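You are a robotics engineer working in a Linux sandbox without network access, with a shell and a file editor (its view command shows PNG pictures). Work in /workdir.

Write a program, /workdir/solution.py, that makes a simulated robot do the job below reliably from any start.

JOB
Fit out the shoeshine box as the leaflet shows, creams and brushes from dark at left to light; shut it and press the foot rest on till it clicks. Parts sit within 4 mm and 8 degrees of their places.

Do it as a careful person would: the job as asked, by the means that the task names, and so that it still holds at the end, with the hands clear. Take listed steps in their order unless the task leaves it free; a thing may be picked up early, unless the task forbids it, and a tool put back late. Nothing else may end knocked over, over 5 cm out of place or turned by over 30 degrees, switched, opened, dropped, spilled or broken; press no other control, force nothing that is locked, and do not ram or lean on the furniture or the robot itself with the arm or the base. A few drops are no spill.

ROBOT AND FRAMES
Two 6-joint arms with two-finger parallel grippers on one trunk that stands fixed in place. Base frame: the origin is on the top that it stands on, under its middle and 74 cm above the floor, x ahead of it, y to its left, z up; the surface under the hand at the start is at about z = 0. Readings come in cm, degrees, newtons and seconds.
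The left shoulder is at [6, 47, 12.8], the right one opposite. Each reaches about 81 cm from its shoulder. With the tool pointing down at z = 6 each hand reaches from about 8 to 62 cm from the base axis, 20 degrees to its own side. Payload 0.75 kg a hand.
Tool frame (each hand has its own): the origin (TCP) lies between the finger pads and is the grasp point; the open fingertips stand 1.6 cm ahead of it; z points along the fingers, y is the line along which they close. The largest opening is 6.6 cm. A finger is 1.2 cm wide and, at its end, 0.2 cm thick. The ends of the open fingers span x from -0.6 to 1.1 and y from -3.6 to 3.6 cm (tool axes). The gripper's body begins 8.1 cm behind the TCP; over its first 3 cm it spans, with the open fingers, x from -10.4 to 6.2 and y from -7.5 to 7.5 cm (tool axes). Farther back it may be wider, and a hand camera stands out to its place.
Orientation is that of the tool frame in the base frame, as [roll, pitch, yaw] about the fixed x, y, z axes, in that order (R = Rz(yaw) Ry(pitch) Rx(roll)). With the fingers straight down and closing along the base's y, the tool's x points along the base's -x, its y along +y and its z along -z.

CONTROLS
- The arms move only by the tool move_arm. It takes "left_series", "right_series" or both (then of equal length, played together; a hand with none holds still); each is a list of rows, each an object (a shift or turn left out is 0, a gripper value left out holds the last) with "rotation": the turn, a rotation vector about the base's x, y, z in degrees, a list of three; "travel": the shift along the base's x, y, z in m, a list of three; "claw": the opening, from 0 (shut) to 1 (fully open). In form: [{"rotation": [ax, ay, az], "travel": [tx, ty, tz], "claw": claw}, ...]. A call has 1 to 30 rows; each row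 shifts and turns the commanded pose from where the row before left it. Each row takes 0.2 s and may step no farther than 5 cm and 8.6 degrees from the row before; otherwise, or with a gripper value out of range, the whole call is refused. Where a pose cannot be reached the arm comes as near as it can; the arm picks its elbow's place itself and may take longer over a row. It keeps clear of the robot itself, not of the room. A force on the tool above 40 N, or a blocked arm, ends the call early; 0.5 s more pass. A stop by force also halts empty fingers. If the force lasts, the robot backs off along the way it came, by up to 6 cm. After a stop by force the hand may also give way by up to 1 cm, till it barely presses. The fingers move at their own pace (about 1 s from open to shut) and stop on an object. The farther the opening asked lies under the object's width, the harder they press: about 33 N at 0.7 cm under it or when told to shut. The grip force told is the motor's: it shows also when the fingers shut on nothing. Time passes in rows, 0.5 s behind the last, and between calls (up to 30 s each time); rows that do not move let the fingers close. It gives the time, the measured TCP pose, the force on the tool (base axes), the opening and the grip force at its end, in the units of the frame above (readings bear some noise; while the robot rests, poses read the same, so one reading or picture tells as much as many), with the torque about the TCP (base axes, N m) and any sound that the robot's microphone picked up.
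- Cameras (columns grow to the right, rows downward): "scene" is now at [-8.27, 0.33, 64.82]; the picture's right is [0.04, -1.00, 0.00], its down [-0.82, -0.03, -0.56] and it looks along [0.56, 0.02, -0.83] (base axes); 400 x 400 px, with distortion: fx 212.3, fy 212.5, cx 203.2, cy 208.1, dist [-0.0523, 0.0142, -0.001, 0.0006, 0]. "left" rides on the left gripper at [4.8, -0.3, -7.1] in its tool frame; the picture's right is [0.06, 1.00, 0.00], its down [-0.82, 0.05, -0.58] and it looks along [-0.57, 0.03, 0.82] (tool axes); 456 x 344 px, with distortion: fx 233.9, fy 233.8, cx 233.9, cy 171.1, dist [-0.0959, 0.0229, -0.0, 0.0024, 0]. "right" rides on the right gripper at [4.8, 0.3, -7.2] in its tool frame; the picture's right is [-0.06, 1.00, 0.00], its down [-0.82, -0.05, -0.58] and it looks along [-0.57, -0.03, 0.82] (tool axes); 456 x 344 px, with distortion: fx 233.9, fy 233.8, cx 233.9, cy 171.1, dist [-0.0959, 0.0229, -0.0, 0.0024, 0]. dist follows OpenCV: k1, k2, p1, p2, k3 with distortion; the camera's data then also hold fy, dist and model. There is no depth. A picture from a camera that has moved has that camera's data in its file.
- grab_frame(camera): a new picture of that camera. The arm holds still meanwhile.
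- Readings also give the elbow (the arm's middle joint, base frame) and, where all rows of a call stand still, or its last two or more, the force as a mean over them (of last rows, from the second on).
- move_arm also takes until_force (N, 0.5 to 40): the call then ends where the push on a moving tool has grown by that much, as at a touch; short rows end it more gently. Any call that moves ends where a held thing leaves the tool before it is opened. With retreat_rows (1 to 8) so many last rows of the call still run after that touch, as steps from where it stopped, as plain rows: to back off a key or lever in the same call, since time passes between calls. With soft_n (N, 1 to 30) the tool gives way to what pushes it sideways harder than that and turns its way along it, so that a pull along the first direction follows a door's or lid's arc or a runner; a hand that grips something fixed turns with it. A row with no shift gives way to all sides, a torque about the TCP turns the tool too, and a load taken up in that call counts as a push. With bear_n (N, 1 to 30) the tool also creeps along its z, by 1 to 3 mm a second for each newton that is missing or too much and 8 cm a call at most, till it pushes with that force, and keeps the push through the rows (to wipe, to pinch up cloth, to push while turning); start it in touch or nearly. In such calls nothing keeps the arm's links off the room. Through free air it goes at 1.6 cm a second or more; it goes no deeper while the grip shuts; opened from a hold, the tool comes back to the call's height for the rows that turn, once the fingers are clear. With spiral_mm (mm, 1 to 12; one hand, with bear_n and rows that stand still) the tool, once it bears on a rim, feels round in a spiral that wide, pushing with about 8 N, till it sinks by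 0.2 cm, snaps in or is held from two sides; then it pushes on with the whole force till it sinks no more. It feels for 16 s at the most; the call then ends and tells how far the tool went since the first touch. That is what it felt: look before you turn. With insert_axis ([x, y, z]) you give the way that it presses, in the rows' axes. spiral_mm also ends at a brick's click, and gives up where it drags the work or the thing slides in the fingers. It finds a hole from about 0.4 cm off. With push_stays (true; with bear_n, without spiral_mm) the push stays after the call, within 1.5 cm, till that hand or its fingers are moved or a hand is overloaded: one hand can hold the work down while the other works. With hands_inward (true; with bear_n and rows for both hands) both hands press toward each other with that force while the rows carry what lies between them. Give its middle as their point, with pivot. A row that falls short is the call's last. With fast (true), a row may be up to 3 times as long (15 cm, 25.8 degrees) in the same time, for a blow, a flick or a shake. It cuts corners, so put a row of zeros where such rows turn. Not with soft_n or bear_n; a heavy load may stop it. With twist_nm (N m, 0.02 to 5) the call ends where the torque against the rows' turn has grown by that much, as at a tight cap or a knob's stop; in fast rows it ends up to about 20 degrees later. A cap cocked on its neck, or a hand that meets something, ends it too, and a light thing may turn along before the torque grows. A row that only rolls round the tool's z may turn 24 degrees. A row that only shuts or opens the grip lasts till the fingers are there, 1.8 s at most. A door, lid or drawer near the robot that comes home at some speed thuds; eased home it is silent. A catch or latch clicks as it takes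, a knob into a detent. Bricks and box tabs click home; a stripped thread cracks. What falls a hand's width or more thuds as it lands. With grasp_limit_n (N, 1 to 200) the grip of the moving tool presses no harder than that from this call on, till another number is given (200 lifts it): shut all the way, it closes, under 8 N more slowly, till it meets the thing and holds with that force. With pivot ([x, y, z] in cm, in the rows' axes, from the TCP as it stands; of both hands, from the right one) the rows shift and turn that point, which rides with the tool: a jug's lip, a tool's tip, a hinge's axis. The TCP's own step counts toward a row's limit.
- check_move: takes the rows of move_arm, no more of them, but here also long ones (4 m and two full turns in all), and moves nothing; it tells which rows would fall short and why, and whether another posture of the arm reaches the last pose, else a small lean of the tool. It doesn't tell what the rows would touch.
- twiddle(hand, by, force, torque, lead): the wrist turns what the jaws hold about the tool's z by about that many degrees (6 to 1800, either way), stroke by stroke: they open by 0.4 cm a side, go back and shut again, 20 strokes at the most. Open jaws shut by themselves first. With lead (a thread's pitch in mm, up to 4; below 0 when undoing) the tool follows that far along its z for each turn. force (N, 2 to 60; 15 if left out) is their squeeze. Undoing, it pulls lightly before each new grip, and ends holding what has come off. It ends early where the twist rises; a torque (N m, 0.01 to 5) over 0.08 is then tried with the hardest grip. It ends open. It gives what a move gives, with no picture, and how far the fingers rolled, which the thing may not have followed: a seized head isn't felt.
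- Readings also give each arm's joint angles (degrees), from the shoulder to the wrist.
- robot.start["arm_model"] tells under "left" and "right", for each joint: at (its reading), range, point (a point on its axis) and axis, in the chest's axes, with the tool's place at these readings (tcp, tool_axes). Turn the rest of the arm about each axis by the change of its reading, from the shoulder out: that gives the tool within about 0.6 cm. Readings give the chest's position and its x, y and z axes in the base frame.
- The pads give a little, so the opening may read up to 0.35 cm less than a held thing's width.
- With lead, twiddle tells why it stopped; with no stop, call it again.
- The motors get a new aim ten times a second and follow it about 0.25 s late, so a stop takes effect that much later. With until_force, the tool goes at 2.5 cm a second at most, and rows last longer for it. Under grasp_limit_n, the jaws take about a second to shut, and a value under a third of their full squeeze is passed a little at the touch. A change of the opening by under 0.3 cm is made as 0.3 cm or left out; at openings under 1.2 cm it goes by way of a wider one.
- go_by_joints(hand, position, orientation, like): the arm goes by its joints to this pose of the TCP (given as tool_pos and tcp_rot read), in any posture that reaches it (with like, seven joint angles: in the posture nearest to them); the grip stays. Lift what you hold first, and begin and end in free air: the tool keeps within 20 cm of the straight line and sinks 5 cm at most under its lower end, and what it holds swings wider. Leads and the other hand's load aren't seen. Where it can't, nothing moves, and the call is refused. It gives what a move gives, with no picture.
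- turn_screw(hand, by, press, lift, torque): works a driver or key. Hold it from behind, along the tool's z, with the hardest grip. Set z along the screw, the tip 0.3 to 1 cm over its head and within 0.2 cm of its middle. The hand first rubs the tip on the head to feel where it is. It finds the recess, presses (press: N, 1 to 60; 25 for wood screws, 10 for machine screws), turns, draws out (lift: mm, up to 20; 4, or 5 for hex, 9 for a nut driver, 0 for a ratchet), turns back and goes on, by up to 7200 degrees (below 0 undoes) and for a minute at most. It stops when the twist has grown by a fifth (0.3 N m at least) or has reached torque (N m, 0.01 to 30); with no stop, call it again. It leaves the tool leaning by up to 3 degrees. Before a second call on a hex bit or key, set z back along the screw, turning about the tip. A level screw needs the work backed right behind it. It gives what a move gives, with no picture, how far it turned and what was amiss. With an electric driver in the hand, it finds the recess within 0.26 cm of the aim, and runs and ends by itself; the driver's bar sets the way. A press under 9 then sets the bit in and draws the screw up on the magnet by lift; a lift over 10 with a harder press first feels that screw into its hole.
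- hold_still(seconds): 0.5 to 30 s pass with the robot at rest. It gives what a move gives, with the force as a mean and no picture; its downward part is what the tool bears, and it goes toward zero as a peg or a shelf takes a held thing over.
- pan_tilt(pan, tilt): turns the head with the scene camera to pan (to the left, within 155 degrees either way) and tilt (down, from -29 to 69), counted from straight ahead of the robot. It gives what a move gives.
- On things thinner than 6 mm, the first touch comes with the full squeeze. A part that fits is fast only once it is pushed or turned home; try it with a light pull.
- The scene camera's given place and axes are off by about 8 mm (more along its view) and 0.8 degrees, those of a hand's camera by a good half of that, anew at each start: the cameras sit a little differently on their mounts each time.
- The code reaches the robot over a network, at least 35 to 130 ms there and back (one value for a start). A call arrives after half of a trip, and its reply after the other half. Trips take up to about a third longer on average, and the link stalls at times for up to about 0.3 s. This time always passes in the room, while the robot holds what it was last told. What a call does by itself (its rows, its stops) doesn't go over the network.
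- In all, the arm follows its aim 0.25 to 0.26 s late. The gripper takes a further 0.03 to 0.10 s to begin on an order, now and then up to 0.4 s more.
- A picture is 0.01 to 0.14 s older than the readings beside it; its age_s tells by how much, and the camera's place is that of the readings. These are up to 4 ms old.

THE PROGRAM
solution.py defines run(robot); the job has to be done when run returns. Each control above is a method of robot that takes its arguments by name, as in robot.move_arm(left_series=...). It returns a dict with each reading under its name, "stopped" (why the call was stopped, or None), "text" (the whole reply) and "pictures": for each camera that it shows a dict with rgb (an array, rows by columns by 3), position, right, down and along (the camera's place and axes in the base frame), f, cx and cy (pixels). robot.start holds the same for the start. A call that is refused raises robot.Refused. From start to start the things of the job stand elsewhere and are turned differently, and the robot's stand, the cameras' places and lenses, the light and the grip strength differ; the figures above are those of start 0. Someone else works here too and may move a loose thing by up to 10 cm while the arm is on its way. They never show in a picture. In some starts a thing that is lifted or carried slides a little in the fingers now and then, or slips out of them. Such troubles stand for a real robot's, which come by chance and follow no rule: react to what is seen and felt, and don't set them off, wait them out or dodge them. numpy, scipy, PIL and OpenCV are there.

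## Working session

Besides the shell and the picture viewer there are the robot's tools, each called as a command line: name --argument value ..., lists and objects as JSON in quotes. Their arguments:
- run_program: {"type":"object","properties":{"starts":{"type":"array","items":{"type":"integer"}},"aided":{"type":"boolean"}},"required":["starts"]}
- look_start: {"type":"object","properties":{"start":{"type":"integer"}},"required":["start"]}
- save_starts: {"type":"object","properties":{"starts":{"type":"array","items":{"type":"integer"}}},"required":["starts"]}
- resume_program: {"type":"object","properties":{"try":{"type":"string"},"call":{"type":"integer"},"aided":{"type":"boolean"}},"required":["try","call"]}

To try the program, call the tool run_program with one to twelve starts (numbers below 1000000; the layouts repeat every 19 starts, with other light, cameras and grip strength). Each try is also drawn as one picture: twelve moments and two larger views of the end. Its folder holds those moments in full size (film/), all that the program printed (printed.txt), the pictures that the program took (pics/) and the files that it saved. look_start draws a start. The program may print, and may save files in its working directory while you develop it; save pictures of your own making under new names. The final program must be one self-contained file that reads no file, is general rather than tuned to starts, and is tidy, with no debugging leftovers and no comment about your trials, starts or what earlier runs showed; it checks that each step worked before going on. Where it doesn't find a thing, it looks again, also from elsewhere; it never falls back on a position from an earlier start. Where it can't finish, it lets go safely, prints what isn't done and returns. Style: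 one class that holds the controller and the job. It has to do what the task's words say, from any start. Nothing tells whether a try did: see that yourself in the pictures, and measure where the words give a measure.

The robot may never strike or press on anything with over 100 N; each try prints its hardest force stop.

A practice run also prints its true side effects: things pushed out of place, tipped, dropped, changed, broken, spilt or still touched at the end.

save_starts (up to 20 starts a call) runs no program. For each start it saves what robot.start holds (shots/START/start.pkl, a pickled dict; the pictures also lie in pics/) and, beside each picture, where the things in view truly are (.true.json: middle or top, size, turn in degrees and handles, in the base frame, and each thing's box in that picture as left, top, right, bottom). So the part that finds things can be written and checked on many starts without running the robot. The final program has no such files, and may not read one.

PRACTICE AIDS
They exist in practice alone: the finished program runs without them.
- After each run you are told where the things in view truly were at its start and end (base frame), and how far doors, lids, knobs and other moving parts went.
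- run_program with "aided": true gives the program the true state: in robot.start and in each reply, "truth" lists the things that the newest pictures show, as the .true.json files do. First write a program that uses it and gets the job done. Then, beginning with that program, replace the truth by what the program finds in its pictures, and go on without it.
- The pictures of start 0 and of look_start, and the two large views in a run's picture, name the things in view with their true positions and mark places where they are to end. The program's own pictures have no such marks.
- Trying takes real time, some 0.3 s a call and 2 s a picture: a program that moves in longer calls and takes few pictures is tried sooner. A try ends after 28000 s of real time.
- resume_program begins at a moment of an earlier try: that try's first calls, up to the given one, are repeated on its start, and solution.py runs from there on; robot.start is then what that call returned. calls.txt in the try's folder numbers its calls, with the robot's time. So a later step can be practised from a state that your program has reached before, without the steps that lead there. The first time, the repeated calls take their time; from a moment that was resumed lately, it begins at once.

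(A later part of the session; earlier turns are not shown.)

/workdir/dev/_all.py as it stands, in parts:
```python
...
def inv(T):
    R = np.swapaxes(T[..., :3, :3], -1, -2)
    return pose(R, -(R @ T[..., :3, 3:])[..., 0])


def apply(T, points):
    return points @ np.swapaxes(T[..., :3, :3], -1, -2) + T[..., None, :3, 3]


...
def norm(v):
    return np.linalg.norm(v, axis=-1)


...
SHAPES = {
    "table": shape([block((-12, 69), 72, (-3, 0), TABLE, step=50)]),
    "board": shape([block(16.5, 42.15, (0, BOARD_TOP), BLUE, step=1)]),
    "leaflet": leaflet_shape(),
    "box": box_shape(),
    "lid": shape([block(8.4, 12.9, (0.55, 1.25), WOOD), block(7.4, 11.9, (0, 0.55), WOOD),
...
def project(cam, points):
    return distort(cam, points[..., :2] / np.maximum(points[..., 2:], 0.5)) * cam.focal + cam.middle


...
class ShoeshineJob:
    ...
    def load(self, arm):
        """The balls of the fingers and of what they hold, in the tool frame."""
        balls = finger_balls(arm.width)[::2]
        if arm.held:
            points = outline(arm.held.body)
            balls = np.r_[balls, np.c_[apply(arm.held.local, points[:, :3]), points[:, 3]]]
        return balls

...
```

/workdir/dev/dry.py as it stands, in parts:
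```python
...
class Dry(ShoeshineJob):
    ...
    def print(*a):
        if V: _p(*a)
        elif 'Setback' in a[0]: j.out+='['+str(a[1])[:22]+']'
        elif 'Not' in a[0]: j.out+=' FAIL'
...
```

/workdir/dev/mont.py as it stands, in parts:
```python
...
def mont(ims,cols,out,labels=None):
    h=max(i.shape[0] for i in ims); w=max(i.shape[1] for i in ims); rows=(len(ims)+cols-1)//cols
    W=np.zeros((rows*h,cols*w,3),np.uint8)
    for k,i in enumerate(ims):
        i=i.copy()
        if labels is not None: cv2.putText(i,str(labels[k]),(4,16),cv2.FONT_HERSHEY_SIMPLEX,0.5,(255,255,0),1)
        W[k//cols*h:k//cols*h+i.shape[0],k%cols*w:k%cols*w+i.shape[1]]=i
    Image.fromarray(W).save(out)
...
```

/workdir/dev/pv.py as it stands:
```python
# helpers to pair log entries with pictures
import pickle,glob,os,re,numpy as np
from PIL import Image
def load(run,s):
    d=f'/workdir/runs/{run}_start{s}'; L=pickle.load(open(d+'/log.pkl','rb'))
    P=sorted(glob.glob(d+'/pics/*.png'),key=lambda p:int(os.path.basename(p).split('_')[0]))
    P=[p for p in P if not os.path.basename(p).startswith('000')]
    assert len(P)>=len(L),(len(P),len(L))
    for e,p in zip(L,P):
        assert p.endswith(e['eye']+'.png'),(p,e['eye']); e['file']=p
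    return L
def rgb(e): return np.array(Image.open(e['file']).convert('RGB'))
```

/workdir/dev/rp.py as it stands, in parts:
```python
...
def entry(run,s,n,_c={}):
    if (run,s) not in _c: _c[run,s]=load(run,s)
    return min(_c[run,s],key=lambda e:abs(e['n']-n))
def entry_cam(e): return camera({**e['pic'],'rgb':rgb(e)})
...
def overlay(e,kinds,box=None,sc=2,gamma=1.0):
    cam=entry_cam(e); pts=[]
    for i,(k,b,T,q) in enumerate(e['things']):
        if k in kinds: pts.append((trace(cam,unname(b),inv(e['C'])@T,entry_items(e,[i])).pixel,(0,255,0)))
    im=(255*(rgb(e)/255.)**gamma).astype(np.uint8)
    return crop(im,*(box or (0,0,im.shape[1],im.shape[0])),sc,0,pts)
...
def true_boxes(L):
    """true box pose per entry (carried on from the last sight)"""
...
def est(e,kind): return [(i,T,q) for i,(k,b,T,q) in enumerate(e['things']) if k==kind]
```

```bash
cd /workdir/dev && cat > v2.py <<'E'
# v2.py SCALE "RUN START N kind" ... zoomed on the kind's instance nearest the picture's centre
from rp import *
sc=int(sys.argv[1]); ims=[]; W=450//sc; H=450//sc
for a in sys.argv[2:]:
    r,s,n,k=a.split(' ',3); e=entry(r,int(s),int(n)); cam=entry_cam(e); kinds=k.split(',')
    P=[project(cam,apply(inv(e['C'])@T,SHAPES[kinds[0]].centre))[0] for i,T,q in est(e,kinds[0])]
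    c=min(P,key=lambda p:norm(p-(228,120))); w,h=cam.size
    x,y=np.clip(c-(W//2,H//2),0,(max(w-W,0),max(h-H,0))).astype(int)
    ims.append(overlay(e,kinds,(x,y,min(x+W,w),min(y+H,h)),sc=sc))
mont(ims,3,'../pics/m.png',sys.argv[2:])
E
python3 v2.py 3 "019 32 661 dauber" "019 32 663 dauber" "019 32 672 dauber" "019 41 679 dauber" "019 41 688 dauber" "019 41 689 dauber"
```

```text
(no output)
```

View /workdir/pics/m.png

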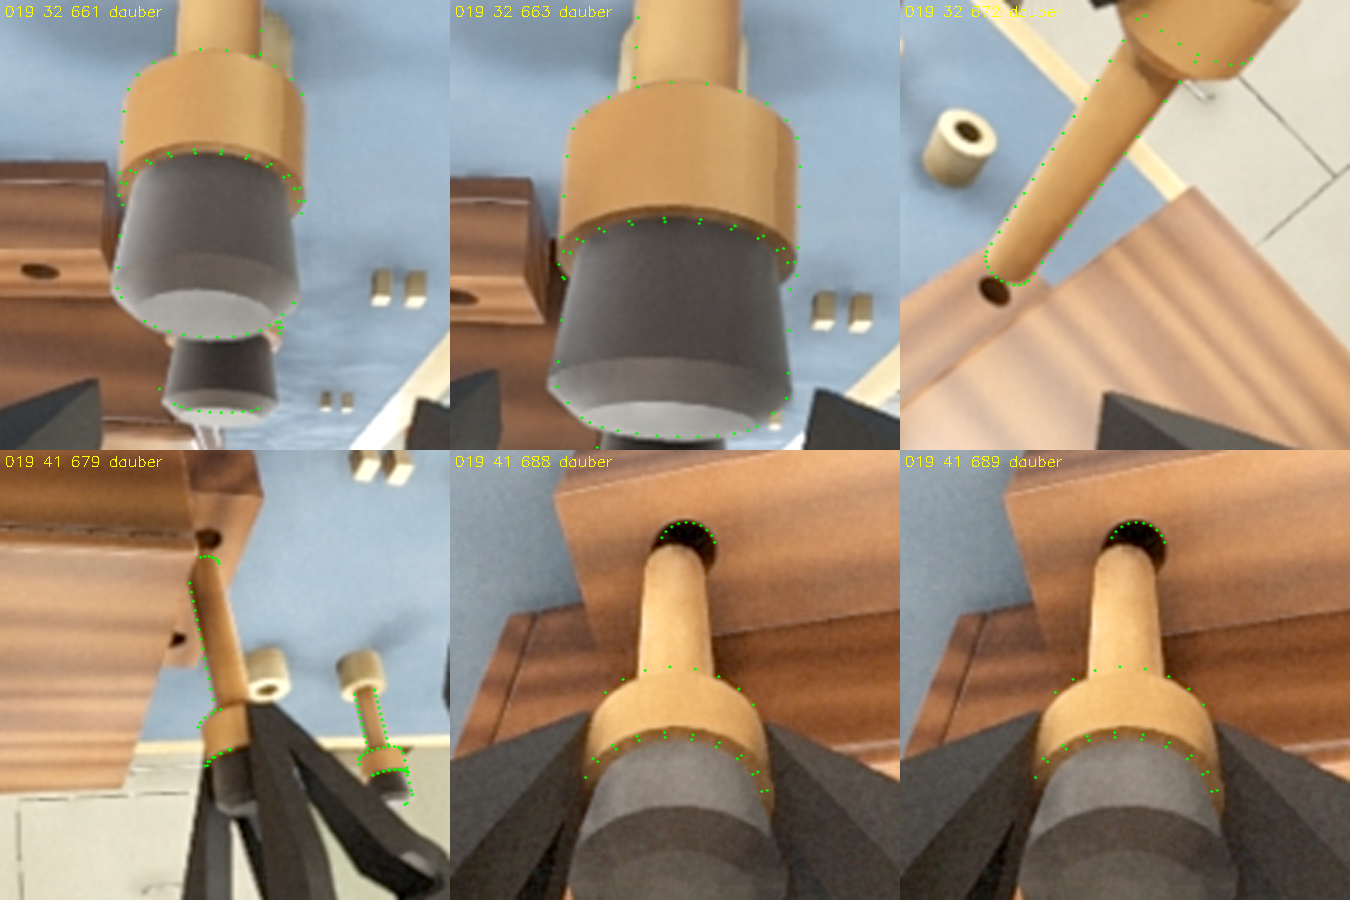

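```bash
cd /workdir/dev && python3 - <<'E'
from rp import *
L=load('019',19); B=true_boxes(L)
for e,b in zip(L,B):
    if 230<e['n']<420 and e['eye']=='right' and e['n']%4<2:
        t=[t for t in e['truth'] if 'short' in t['name'] and t['centre'][0]>48]; l=[t for t in e['truth'] if 'long' in t['name']]; bx=[t for t in e['truth'] if t['name']=='shoeshine box']
        i=max(est(e,'short divider'),key=lambda x:x[1][0,3])[1]; BX=est(e,'box')[0][1]
        if t and t[0]['centre'][2]<8.2: print(e['n'],t[0]['centre'],t[0]['yaw'],t[0].get('tilt'),'long',l and l[0]['centre'],'box',bx and (bx[0]['centre'],bx[0]['yaw']),'est',apply(inv(BX)@i,2*Z)[0]+(47,-.5,.9))
E
python3 v2.py 4 "019 19 249 short divider,long divider,box" "019 19 250 short divider,long divider,box" "019 19 269 short divider,long divider,box" "019 19 270 short divider,long divider,box" "019 19 255 short divider,long divider,box"  "019 19 256 short divider,long divider,box"
```

```text
241 [51.0, -0.5, 7.4] -89.0 1 long [47.0, -0.6, 3.7] box ([47.0, -0.2, 4.6], 90.0) est [50.94 -0.55  7.53]
244 [51.0, -0.5, 7.5] -89.0 1 long [47.1, -0.5, 3.7] box ([47.0, -0.2, 4.6], 90.0) est [50.93 -0.53  7.53]
253 [51.0, -0.5, 7.4] -89.0 1 long [47.1, -0.6, 3.7] box ([47.0, -0.2, 4.6], 90.0) est [50.9  -0.54  7.52]
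261 [50.9, -0.5, 7.6] -87.0 3 long [47.1, -0.6, 3.7] box ([47.0, -0.2, 4.6], 90.0) est [50.83 -0.58  7.67]
264 [51.0, -0.5, 7.4] -88.0 3 long [47.1, -0.6, 3.7] box ([47.0, -0.2, 4.6], 90.0) est [50.86 -0.61  7.52]
273 [50.9, -0.5, 7.3] -88.0 3 long [47.1, -0.6, 3.7] box ([47.1, -0.2, 4.6], 90.0) est [50.83 -0.68  7.43]
276 [50.9, -0.5, 7.3] -88.0 3 long [47.1, -0.6, 3.7] box ([47.1, -0.2, 4.6], 90.0) est [50.81 -0.68  7.41]
284 [51.0, -0.2, 7.7] -86.0 3 long [47.1, -0.6, 3.7] box ([47.1, -0.2, 4.6], 90.0) est [50.87 -0.42  7.83]
293 [51.0, -0.2, 7.6] -86.0 4 long [47.1, -0.4, 3.7] box ([47.1, -0.2, 4.6], 90.0) est [50.88 -0.46  7.63]
296 [51.0, -0.2, 7.6] -86.0 4 long [47.1, -0.4, 3.7] box ([47.1, -0.2, 4.6], 90.0) est [50.87 -0.47  7.63]
313 [51.0, -0.2, 7.6] -86.0 3 long [47.2, -0.4, 3.7] box ([47.1, -0.2, 4.6], 90.0) est [50.87 -0.48  7.64]
316 [51.0, -0.2, 7.6] -87.0 3 long [47.2, -0.4, 3.7] box ([47.1, -0.2, 4.6], 90.0) est [50.83 -0.52  7.61]
345 [51.1, -0.3, 7.6] -87.0 2 long [47.2, -0.5, 3.7] box ([47.1, -0.2, 4.6], 90.0) est [50.87 -0.57  7.64]
348 [51.0, -0.3, 7.5] -87.0 2 long [47.2, -0.5, 3.7] box ([47.1, -0.1, 4.6], 90.0) est [50.85 -0.57  7.62]
357 [51.1, -0.2, 7.5] -87.0 3 long [47.3, -0.4, 3.7] box ([47.2, -0.1, 4.6], 90.0) est [50.82 -0.53  7.56]
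365 [51.1, 0.0, 7.9] -84.0 3 long [47.3, -0.5, 3.7] box ([47.2, -0.1, 4.6], 90.0) est [50.89 -0.42  7.98]
368 [51.2, 0.0, 7.7] -85.0 3 long [47.3, -0.3, 3.7] box ([47.2, -0.1, 4.6], 90.0) est [50.9  -0.37  7.71]
377 [51.2, 0.0, 7.6] -85.0 3 long [47.3, -0.3, 3.7] box ([47.2, -0.1, 4.6], 90.0) est [50.89 -0.41  7.67]
380 [51.2, 0.0, 7.6] -85.0 3 long [47.3, -0.3, 3.7] box ([47.2, -0.1, 4.6], 90.0) est [50.89 -0.43  7.69]
388 [51.2, 0.1, 7.7] -85.0 2 long [47.3, -0.3, 3.7] box ([47.3, -0.1, 4.6], 90.0) est [50.88 -0.38  7.77]
397 [51.2, 0.2, 7.7] -85.0 1 long [47.3, -0.3, 3.7] box ([47.3, -0.1, 4.6], 90.0) est [50.88 -0.31  7.72]
400 [51.2, 0.1, 7.6] -85.0 2 long [47.3, -0.3, 3.7] box ([47.3, -0.1, 4.6], 90.0) est [50.86 -0.35  7.69]
417 [51.2, 0.0, 7.6] -85.0 3 long [47.3, -0.3, 3.7] box ([47.3, -0.1, 4.6], 90.0) est [50.81 -0.49  7.62]
```

View /workdir/pics/m.png

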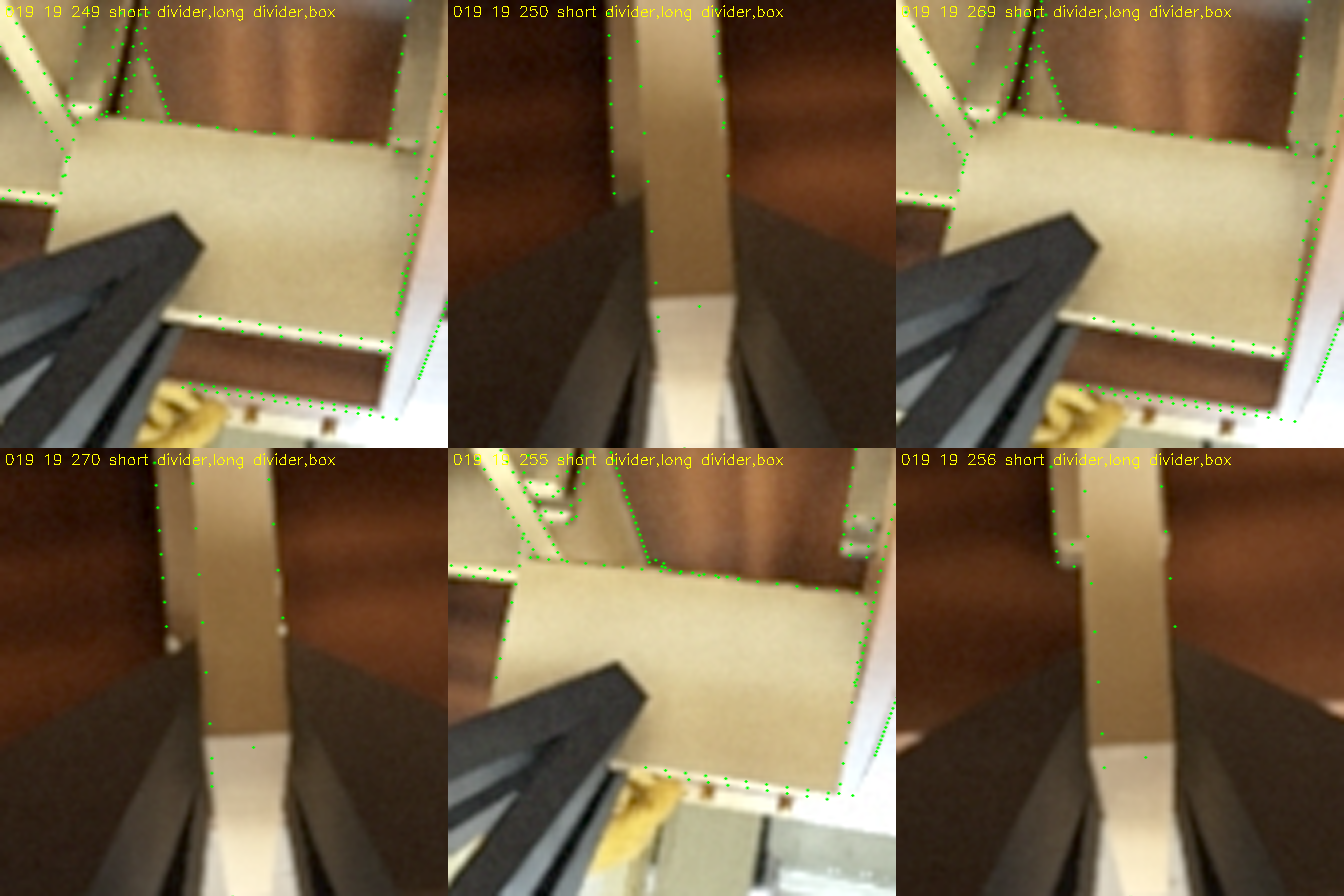

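```bash
cd /workdir && wc -l src/* && cat build.sh
```

```text
   132 src/a_geo.py
   246 src/b_model.py
   212 src/c_vision.py
   196 src/d_find.py
   244 src/e_plan.py
   427 src/f_job.py
   181 src/g_move.py
   508 src/h_skill.py
    96 src/z_dev.py
  2242 total
#!/bin/bash
# build.sh [dev 'CKPT=None;LAST=13;SKIP=()']
cd /workdir; cat src/[a-y]_*.py > solution.py
if [ "$1" = dev ]; then echo "CKPT=None;RECOVER=False;LAST=13;SKIP=();$2" >> solution.py; cat src/z_dev.py >> solution.py; fi
python3 -m py_compile solution.py && wc -l solution.py
```

```bash
cd /workdir && cat src/a_geo.py src/b_model.py
```

```text
"""Fit out the shoeshine box with two arms.

Lengths are in cm and angles in degrees; poses are 4 x 4 matrices. One Kalman
filter holds the poses of all things and the errors of the arms and cameras.
It is fed by fitting the edges of small solid models to the pictures. Grasps,
hand-overs and paths are searched against the same models.
"""
from collections import Counter
from functools import lru_cache
from types import SimpleNamespace

import cv2
import numpy as np
from scipy.linalg import block_diag
from scipy.spatial import ConvexHull
from scipy.spatial.transform import Rotation

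HANDS = ("left", "right")
OTHER = {"left": "right", "right": "left"}
X, Y, Z = np.eye(3)


# ---------------------------------------------------------------- geometry

def pose(rotation=np.eye(3), position=(0, 0, 0)):
    rotation, position = np.asarray(rotation, float), np.asarray(position, float)
    T = np.zeros(np.broadcast_shapes(rotation.shape[:-2], position.shape[:-1]) + (4, 4))
    T[..., :3, :3], T[..., :3, 3], T[..., 3, 3] = rotation, position, 1
    return T


def turn(axis, degrees):
    """Rotation matrices about the coordinate axis 0, 1 or 2."""
    angle = np.radians(degrees)
    R = np.zeros(np.shape(angle) + (3, 3))
    i, j = (axis + 1) % 3, (axis + 2) % 3
    R[..., axis, axis] = 1
    R[..., i, i] = R[..., j, j] = np.cos(angle)
    R[..., j, i], R[..., i, j] = np.sin(angle), -np.sin(angle)
    return R


def at(x=0.0, y=0.0, z=0.0, yaw=0.0):
    return pose(turn(2, yaw), (x, y, z))


def inv(T):
    R = np.swapaxes(T[..., :3, :3], -1, -2)
    return pose(R, -(R @ T[..., :3, 3:])[..., 0])


def apply(T, points):
    return points @ np.swapaxes(T[..., :3, :3], -1, -2) + T[..., None, :3, 3]


def shifted(T, step):
    return pose(position=step) @ T


def motion(v):
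    """The pose of a small motion: a shift and a rotation vector."""
    return pose(Rotation.from_rotvec(v[3:], degrees=True).as_matrix(), v[:3])


def twist(T):
    return np.r_[T[:3, 3], Rotation.from_matrix(T[:3, :3]).as_rotvec(degrees=True)]


def adjoint(T):
    """Carries small motions from the frame T to the frame that T is given in."""
    R, A = T[:3, :3], np.zeros((6, 6))
    A[:3, :3] = A[3:, 3:] = R
    A[:3, 3:] = np.radians(np.cross(T[:3, 3], R.T).T)
    return A


def spread(doubt, frame=at()):
    """The covariance of small motions whose parts are independent in the given frame."""
    root = adjoint(frame) * np.array(doubt)
    return root @ root.T


def unit(v):
    return v / np.maximum(norm(v), 1e-9)[..., None]


def norm(v):
    return np.linalg.norm(v, axis=-1)


def angle_between(a, b):
    return np.degrees(np.arccos(np.clip((unit(a) * unit(b)).sum(-1), -1, 1)))


# -------------------------------------------------------------- kinematics

CRANK = 11.23  # the elbow sits this far ahead of the upper arm's beam


def arm_geometry(model, chest):
    """Link lengths and joint ranges; the listed third joint does not move."""
    points, moving = np.array(model["point"]), [0, 1, 3, 4, 5, 6]
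    return SimpleNamespace(
        shoulder=points[1] + chest, upper=norm(points[3] - points[1]),
        fore=norm(points[5] - points[3]), hand=norm(model["tcp"] - points[5]),
        low=np.array(model["range"])[moving, 0], high=np.array(model["range"])[moving, 1])


def links(arm, q):
    """Poses of the upper arm, the forearm and the tool for joint angles q."""
    R1 = turn(2, q[..., 0]) @ turn(1, q[..., 1])
    R2 = R1 @ turn(1, q[..., 2] - 90)
    R3 = R2 @ turn(0, q[..., 3]) @ turn(1, q[..., 4]) @ turn(0, q[..., 5]) @ turn(1, 90)
    elbow = arm.shoulder + arm.upper * R1 @ turn(1, CRANK)[:, 2]
    tip = elbow + arm.fore * R2[..., 0] + arm.hand * R3[..., 2]
    return pose(R1, arm.shoulder), pose(R2, elbow), pose(R3, tip)


def solve(arm, T):
    """Joint angles for tool poses, with the elbow up and the wrist bent down."""
    wrist = T[..., :3, 3] - arm.hand * T[..., :3, 2] - arm.shoulder
    azimuth = np.degrees(np.arctan2(wrist[..., 1], wrist[..., 0]))
    cosine = (norm(wrist) ** 2 - arm.upper ** 2 - arm.fore ** 2) / (2 * arm.upper * arm.fore)
    bend = np.arccos(np.clip(cosine, -1, 1))
    slope = (np.arctan2(norm(wrist[..., :2]), wrist[..., 2])
             - np.arctan2(arm.fore * np.sin(bend), arm.upper + arm.fore * np.cos(bend)))
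    shoulder, elbow = np.degrees(slope) - CRANK, np.degrees(bend) + CRANK
    forearm = turn(2, azimuth) @ turn(1, shoulder + elbow - 90)
    M = np.swapaxes(forearm, -1, -2) @ T[..., :3, :3] @ turn(1, -90)
    hand = (np.arctan2(M[..., 1, 0], -M[..., 2, 0]), np.arccos(np.clip(M[..., 0, 0], -1, 1)),
            np.arctan2(M[..., 0, 1], M[..., 0, 2]))
    return np.stack([azimuth, shoulder, elbow, *np.degrees(hand)], -1)


# ------------------------------------------------------------ solid models

(BLUE, TABLE, WOOD, PALE, BLACK, BROWN, WHITE, CREAM, GREY, RED, ORANGE, BRASS,
 CARD, ROBOT) = range(14)
UNKNOWN = -1
BOARD_TOP = 0.9


def solid(corners, colour, form="hull", step=0.4):
    """A convex body: its planes, and samples of its edges with both face normals."""
    corners = np.array(corners, float)
    hull = ConvexHull(corners)
    planes, face = np.unique(np.round(hull.equations, 5) + 0.0, axis=0, return_inverse=True)
    normals, samples = planes[face.ravel(), :3], []
    for i, (triangle, neighbours) in enumerate(zip(hull.simplices, hull.neighbors)):
        for k, j in enumerate(neighbours):
            if j > i and normals[i] @ normals[j] < 0.9999:
                a, b = corners[np.delete(triangle, k)]
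                count = max(1, round(norm(b - a) / step))
                samples += [(a + (b - a) * (n + 0.5) / count, unit(b - a), normals[i], normals[j])
                            for n in range(count)]
    low, high = corners.min(0), corners.max(0)
    return SimpleNamespace(planes=planes, samples=np.array(samples), colour=colour, form=form,
                           triangles=corners[hull.simplices], normals=normals,
                           centre=(low + high) / 2, half=(high - low) / 2,
                           radius=norm(corners - (low + high) / 2).max())


def span(a):
    return (-a, a) if np.isscalar(a) else a


def spots(xs, ys, zs):
    return [(x, y, z) for x in xs for y in ys for z in zs]


def block(x, y, z, colour, step=0.4):
    return solid(spots(span(x), span(y), span(z)), colour, "block", step)


def drum(radius, z, colour, x=0.0, y=0.0, bevel=0.0):
    rings = [(radius, z[0]), (radius, z[1] - bevel), (radius - bevel, z[1])]
    corners = [(x + r * np.cos(a), y + r * np.sin(a), h)
               for a in np.radians(range(0, 360, 15)) for r, h in rings]
    return solid(corners, colour, "drum")


def shape(solids, painted=()):
    """A rigid body of several solids; painted ones are seen but have no bulk."""
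    low = np.min([s.centre - s.half for s in solids], 0)
    high = np.max([s.centre + s.half for s in solids], 0)
    seen = [*solids, *painted]
    return SimpleNamespace(solids=solids, seen=seen, samples=np.vstack([s.samples for s in seen]),
                           corners=np.unique(np.vstack([s.triangles for s in solids]).reshape(-1, 3), axis=0),
                           centre=(low + high) / 2, half=(high - low) / 2)


def ribs(x, y, z, along):
    """The two ribs of a groove for a divider that runs along x or y."""
    sides = (np.array([-0.85, -0.35]), np.array([0.35, 0.85]))
    if along == "x":
        return [block(x, y + side, z, PALE) for side in sides]
    return [block(x + side, y, z, PALE) for side in sides]


def box_shape():
    z, rib = (0.8, 7.4), (0.8, 4.8)
    return shape(
        [block(8.4, 12.9, (0, 0.8), WOOD), block((-8.4, -7.5), 12.9, z, WOOD),
         block((7.5, 8.4), 12.9, z, WOOD), block(7.5, (-12.9, -12), z, WOOD),
         block(7.5, (12, 12.9), z, WOOD), block(2.8, (-15.9, -12.9), (0, 4), WOOD),
         block(5.5, (12.9, 16.5), (0, 3), WOOD),
         *ribs(0, (-12, -11.3), rib, "y"), *ribs(0, (11.3, 12), rib, "y"),
         *ribs((6.8, 7.5), 0, rib, "x"), *ribs((-7.5, -6.8), 4, rib, "x"),
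         *ribs((-7.5, -6.8), -4, rib, "x")],
        [block(1.6, (-15.15, -14.55), (3.9, 4.01), BLACK),
         *(drum(0.65, (2.9, 3.01), BLACK, x, 14.9) for x in (-3.2, 3.2))])


def jar_shape(colour):
    return shape([drum(2.27, (0, 0.9), colour), drum(2.27, (0.9, 3.0), PALE),
                  drum(2.27, (3.0, 3.7), colour), drum(2.35, (3.7, 5.2), colour, bevel=0.1)])


def brush_shape(colour, bristles):
    bulges = 0.45 * unit(np.array(spots(*[(-1, 0, 1)] * 3)))
    back = (np.array(spots((-1.55, 1.55), (-4.55, 4.55), (2.22, 2.95)))[:, None] + bulges).reshape(-1, 3)
    return shape([solid(back, colour, "block"), block(1.63, 4.7, (0, 1.77), bristles)])


def foot_shape():
    outline = ((1.2, -5.65), (1.76, -5.1), (2.55, 2.4), (1.94, 4.56), (0.63, 5.65))
    plate = [(s * x, y, z) for s in (-1, 1) for x, y in outline for z in (1.6, 2.1)]
    return shape([block(2, (-3.6, 3.35), (0, 1.6), GREY), solid(plate, GREY),
                  block(1.9, (-2.25, -1.75), (2.1, 2.7), GREY)])


def horn_shape():
    outline = ((1.5, 0), (1.5, 2.9), (0.89, 9.9), (0.38, 10.5))
    return shape([solid([(s * x, y, z) for s in (-1, 1) for y in (-0.2, 0.2)
                         for x, z in outline], RED)])


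def leaflet_shape():
    sheet = apply(pose(turn(1, -28), (8.7, 0, 0.2)),
                  np.array([(x, y, z) for x in span(0.2) for y in span(21) for z in (0, 29.7)]))
    struts = [[(x, y + d, z) for x, z in ((8.5, 0.3), (-7.5, 0.3), (-1.8, 19.5)) for d in (-0.15, 0.15)]
              for y in (-12.5, 12.5)]
    return shape([solid(sheet, CARD, "slab", step=1), block(9.65, 21, (0, 0.3), CARD, step=1),
                  *(solid(strut, CARD, step=1) for strut in struts)])


def divider_stand(at_y):
    return shape([block(x, (y - 0.5, y + 0.5), (0, 1.1), PALE)
                  for x in ((-1.02, -0.35), (0.35, 1.02)) for y in (-at_y, at_y)])


SHAPES = {
    "table": shape([block((-12, 69), 72, (-3, 0), TABLE, step=50)]),
    "board": shape([block(16.5, 42.15, (0, BOARD_TOP), BLUE, step=1)]),
    "leaflet": leaflet_shape(),
    "box": box_shape(),
    "lid": shape([block(8.4, 12.9, (0.55, 1.25), WOOD), block(7.4, 11.9, (0, 0.55), WOOD),
                  block(2, 3.45, (1.25, 4.45), WOOD),
                  *(drum(0.37, (4.45, 5.5), BRASS, 0, y, 0.1) for y in (-2, 2))]),
    "long divider": shape([block(0.3, 11.9, (0, 4), PALE), *ribs((0.3, 1), 0, (0, 3.9), "x"),
                           *ribs((-1, -0.3), 4, (0, 3.9), "x"),
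                           *ribs((-1, -0.3), -4, (0, 3.9), "x")]),
    "short divider": shape([block(0.3, 3.5, (0, 4), PALE)]),
    "black cream": jar_shape(BLACK),
    "brown cream": jar_shape(BROWN),
    "white cream": jar_shape(WHITE),
    "black brush": brush_shape(BLACK, BLACK),
    "cream brush": brush_shape(CREAM, PALE),
    "foot rest": foot_shape(),
    "dauber": shape([drum(0.58, (0, 6.2), ORANGE), drum(1.25, (6.2, 7.55), ORANGE),
                     drum(1.18, (7.55, 9.1), GREY, bevel=0.25)]),
    "shoe horn": horn_shape(),
}
STANDS = {
    "long divider": divider_stand(9.5),
    "short divider": divider_stand(2.5),
    "dauber": shape([drum(1.3, (0, 2), PALE)]),
    "shoe horn": shape([block(2.3, 1, (0, 2.1), PALE)]),
}
# Room that is left alone: over the board while things on it are unknown, and the table beside it.
OVER_BOARD = shape([block(16.5, 42.15, (0, 11.5), UNKNOWN, step=50)])
BESIDE_BOARD = shape([block(25, y, (0, 7), UNKNOWN, step=50) for y in ((-80, -49), (49, 80))])

# Sections of a finger: z, the range in x, and the range in y from its tip's pad outward.
FINGER = np.array([(1.6, -0.11, 0.89, 0.0, 0.15), (-4.4, -2.3, 2.1, 0.62, 2.75),
                   (-8.1, -2.3, 2.1, 0.3, 2.2)])
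PINCH = np.array([0.35, 0, 1.1])  # the middle of the fingers' hold, in the tool frame
TIP = np.array([0.39, 0, 1.6])
WIDEST = 6.61
PALM = (((-2, 2), (-7.5, 7.5), (-10.3, -8.1)), ((-10.4, -2), (-2.4, 2.4), (-13, -8.3)),
        ((2, 6.2), (-1.6, 1.6), (-11, -8.3)), ((-3, 3), (-3, 3), (-22, -10.3)))
UPPER_ARM = (((-2.3, 2.3), (-3, 3), (5, 32.3)), ((1, 8.2), (-5, 5), (27.7, 32.3)))
FOREARM = (((0, 30), (-2.7, 2.7), (-2.5, 2.5)), ((-1.5, 7), (-5.2, 5.2), (-1.6, 1.6)))


@lru_cache(maxsize=256)
def fingers_shape(width, grown=0.0, sections=3):
    """The fingers at an opening, in the tool frame."""
    sections = FINGER[:sections] + grown * np.array([1, -1, 1, -1, 1])
    fingers = [solid([(x, side * (width / 2 + y), z) for z, *s in sections for x in s[:2] for y in s[2:]],
                     ROBOT, step=0.25) for side in (-1, 1)]
    knuckles = [block((0, 2.75), side * (width / 2 + np.array([1, 4.5])), (-7, -4.05), ROBOT) for side in (-1, 1)]
    return shape(fingers, knuckles if grown else ())


@lru_cache(maxsize=16)
def link_shape(blocks, grown=0.0):
    return shape([block(*(np.add(side, (-grown, grown)) for side in sides), ROBOT, step=50)
                  for sides in blocks])


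def filling(blocks):
    """Balls (x, y, z, radius) that fill some blocks, with small ones along their edges."""
    balls = []
    for sides in blocks:
        low, high = np.array(sides, float).T
        radius = (high - low).min() / 2
        axes = [np.linspace(a + radius, b - radius, max(2, int((b - a) / radius / 1.3 + 0.3)))
                if b - a > 2.6 * radius else [(a + b) / 2] for a, b in zip(low, high)]
        balls += [(*centre, 1.1 * radius) for centre in spots(*axes)]
        core = block(*np.add(sides, (0.6, -0.6)), ROBOT, step=3)
        balls += [(*centre, 0.8) for centre in core.samples[:, 0]]
    return np.array(balls)


def finger_filling():
    """Balls along the finger on the +y side, its pad at y = 0."""
    balls = []
    for z in (1.5, 1.1, 0.6, 0.1, -0.5, -1.1, -1.8, -2.6, -3.5, -4.4, -5.6, -7):
        x0, x1, y0, y1 = (np.interp(-z, -FINGER[:, 0], column) for column in FINGER[:, 1:].T)
        radius = (y1 - y0) / 2
        balls += [(x, y0 + radius, z, radius) for x in np.linspace(x0 + radius, x1 - radius, 3)]
        balls += [(x, y1 - 0.08, z, 0.08) for x in (x0 + 0.08, x1 - 0.08)]
    return np.array(balls)


FINGER_BALLS, PALM_BALLS = finger_filling(), filling(PALM)
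UPPER_BALLS, FORE_BALLS = filling(UPPER_ARM), filling(FOREARM)


def finger_balls(width):
    """The balls of both fingers, one set for each opening given."""
    finger = FINGER_BALLS + np.asarray(width)[..., None, None] * (0, 0.5, 0, 0)
    return np.concatenate([finger, finger * (1, -1, 1, 1)], -2)


def distance(body, points):
    """Signed distance of points from a solid; for a hull, a lower bound of it."""
    if body.form in ("hull", "slab"):
        d = points @ body.planes[:, :3].T + body.planes[:, 3]
    else:
        d = np.abs(points - body.centre) - body.half
    if body.form == "hull":
        return d.max(-1)
    if body.form == "drum":
        d = np.c_[norm(points[:, :2] - body.centre[:2]) - body.half[0], d[:, 2]]
    return norm(np.maximum(d, 0)) + np.minimum(d.max(-1), 0)


def clearance(obstacles, poses, balls, limit):
    """For each pose, the room (up to limit) between its balls and a list of (shape, pose)."""
    centres = apply(poses, balls[..., :3])
    points = centres.reshape(-1, 3)
    radii = np.broadcast_to(balls[..., 3], centres.shape[:-1]).ravel()
    room = np.full(len(points), float(limit))
    columns, reach = np.ascontiguousarray(points.T), radii + limit
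    for body, T in obstacles:
        centre, half = apply(T, body.centre)[0], np.abs(T[:3, :3]) @ body.half
        near = np.nonzero(np.abs(columns[2] - centre[2]) < half[2] + reach)[0]
        for k in (1, 0):
            near = near[np.abs(columns[k, near] - centre[k]) < half[k] + reach[near]]
        local, size, far = (points[near] - T[:3, 3]) @ T[:3, :3], radii[near], reach[near]
        for part in body.solids if len(near) else ():
            k = part.half.argmin()
            close = np.nonzero(np.abs(local[:, k] - part.centre[k]) < part.half[k] + far)[0]
            gap = distance(part, local[close]) - size[close]
            room[near[close]] = np.minimum(room[near[close]], gap)
    return room.reshape(centres.shape[:-1]).min(-1)
```

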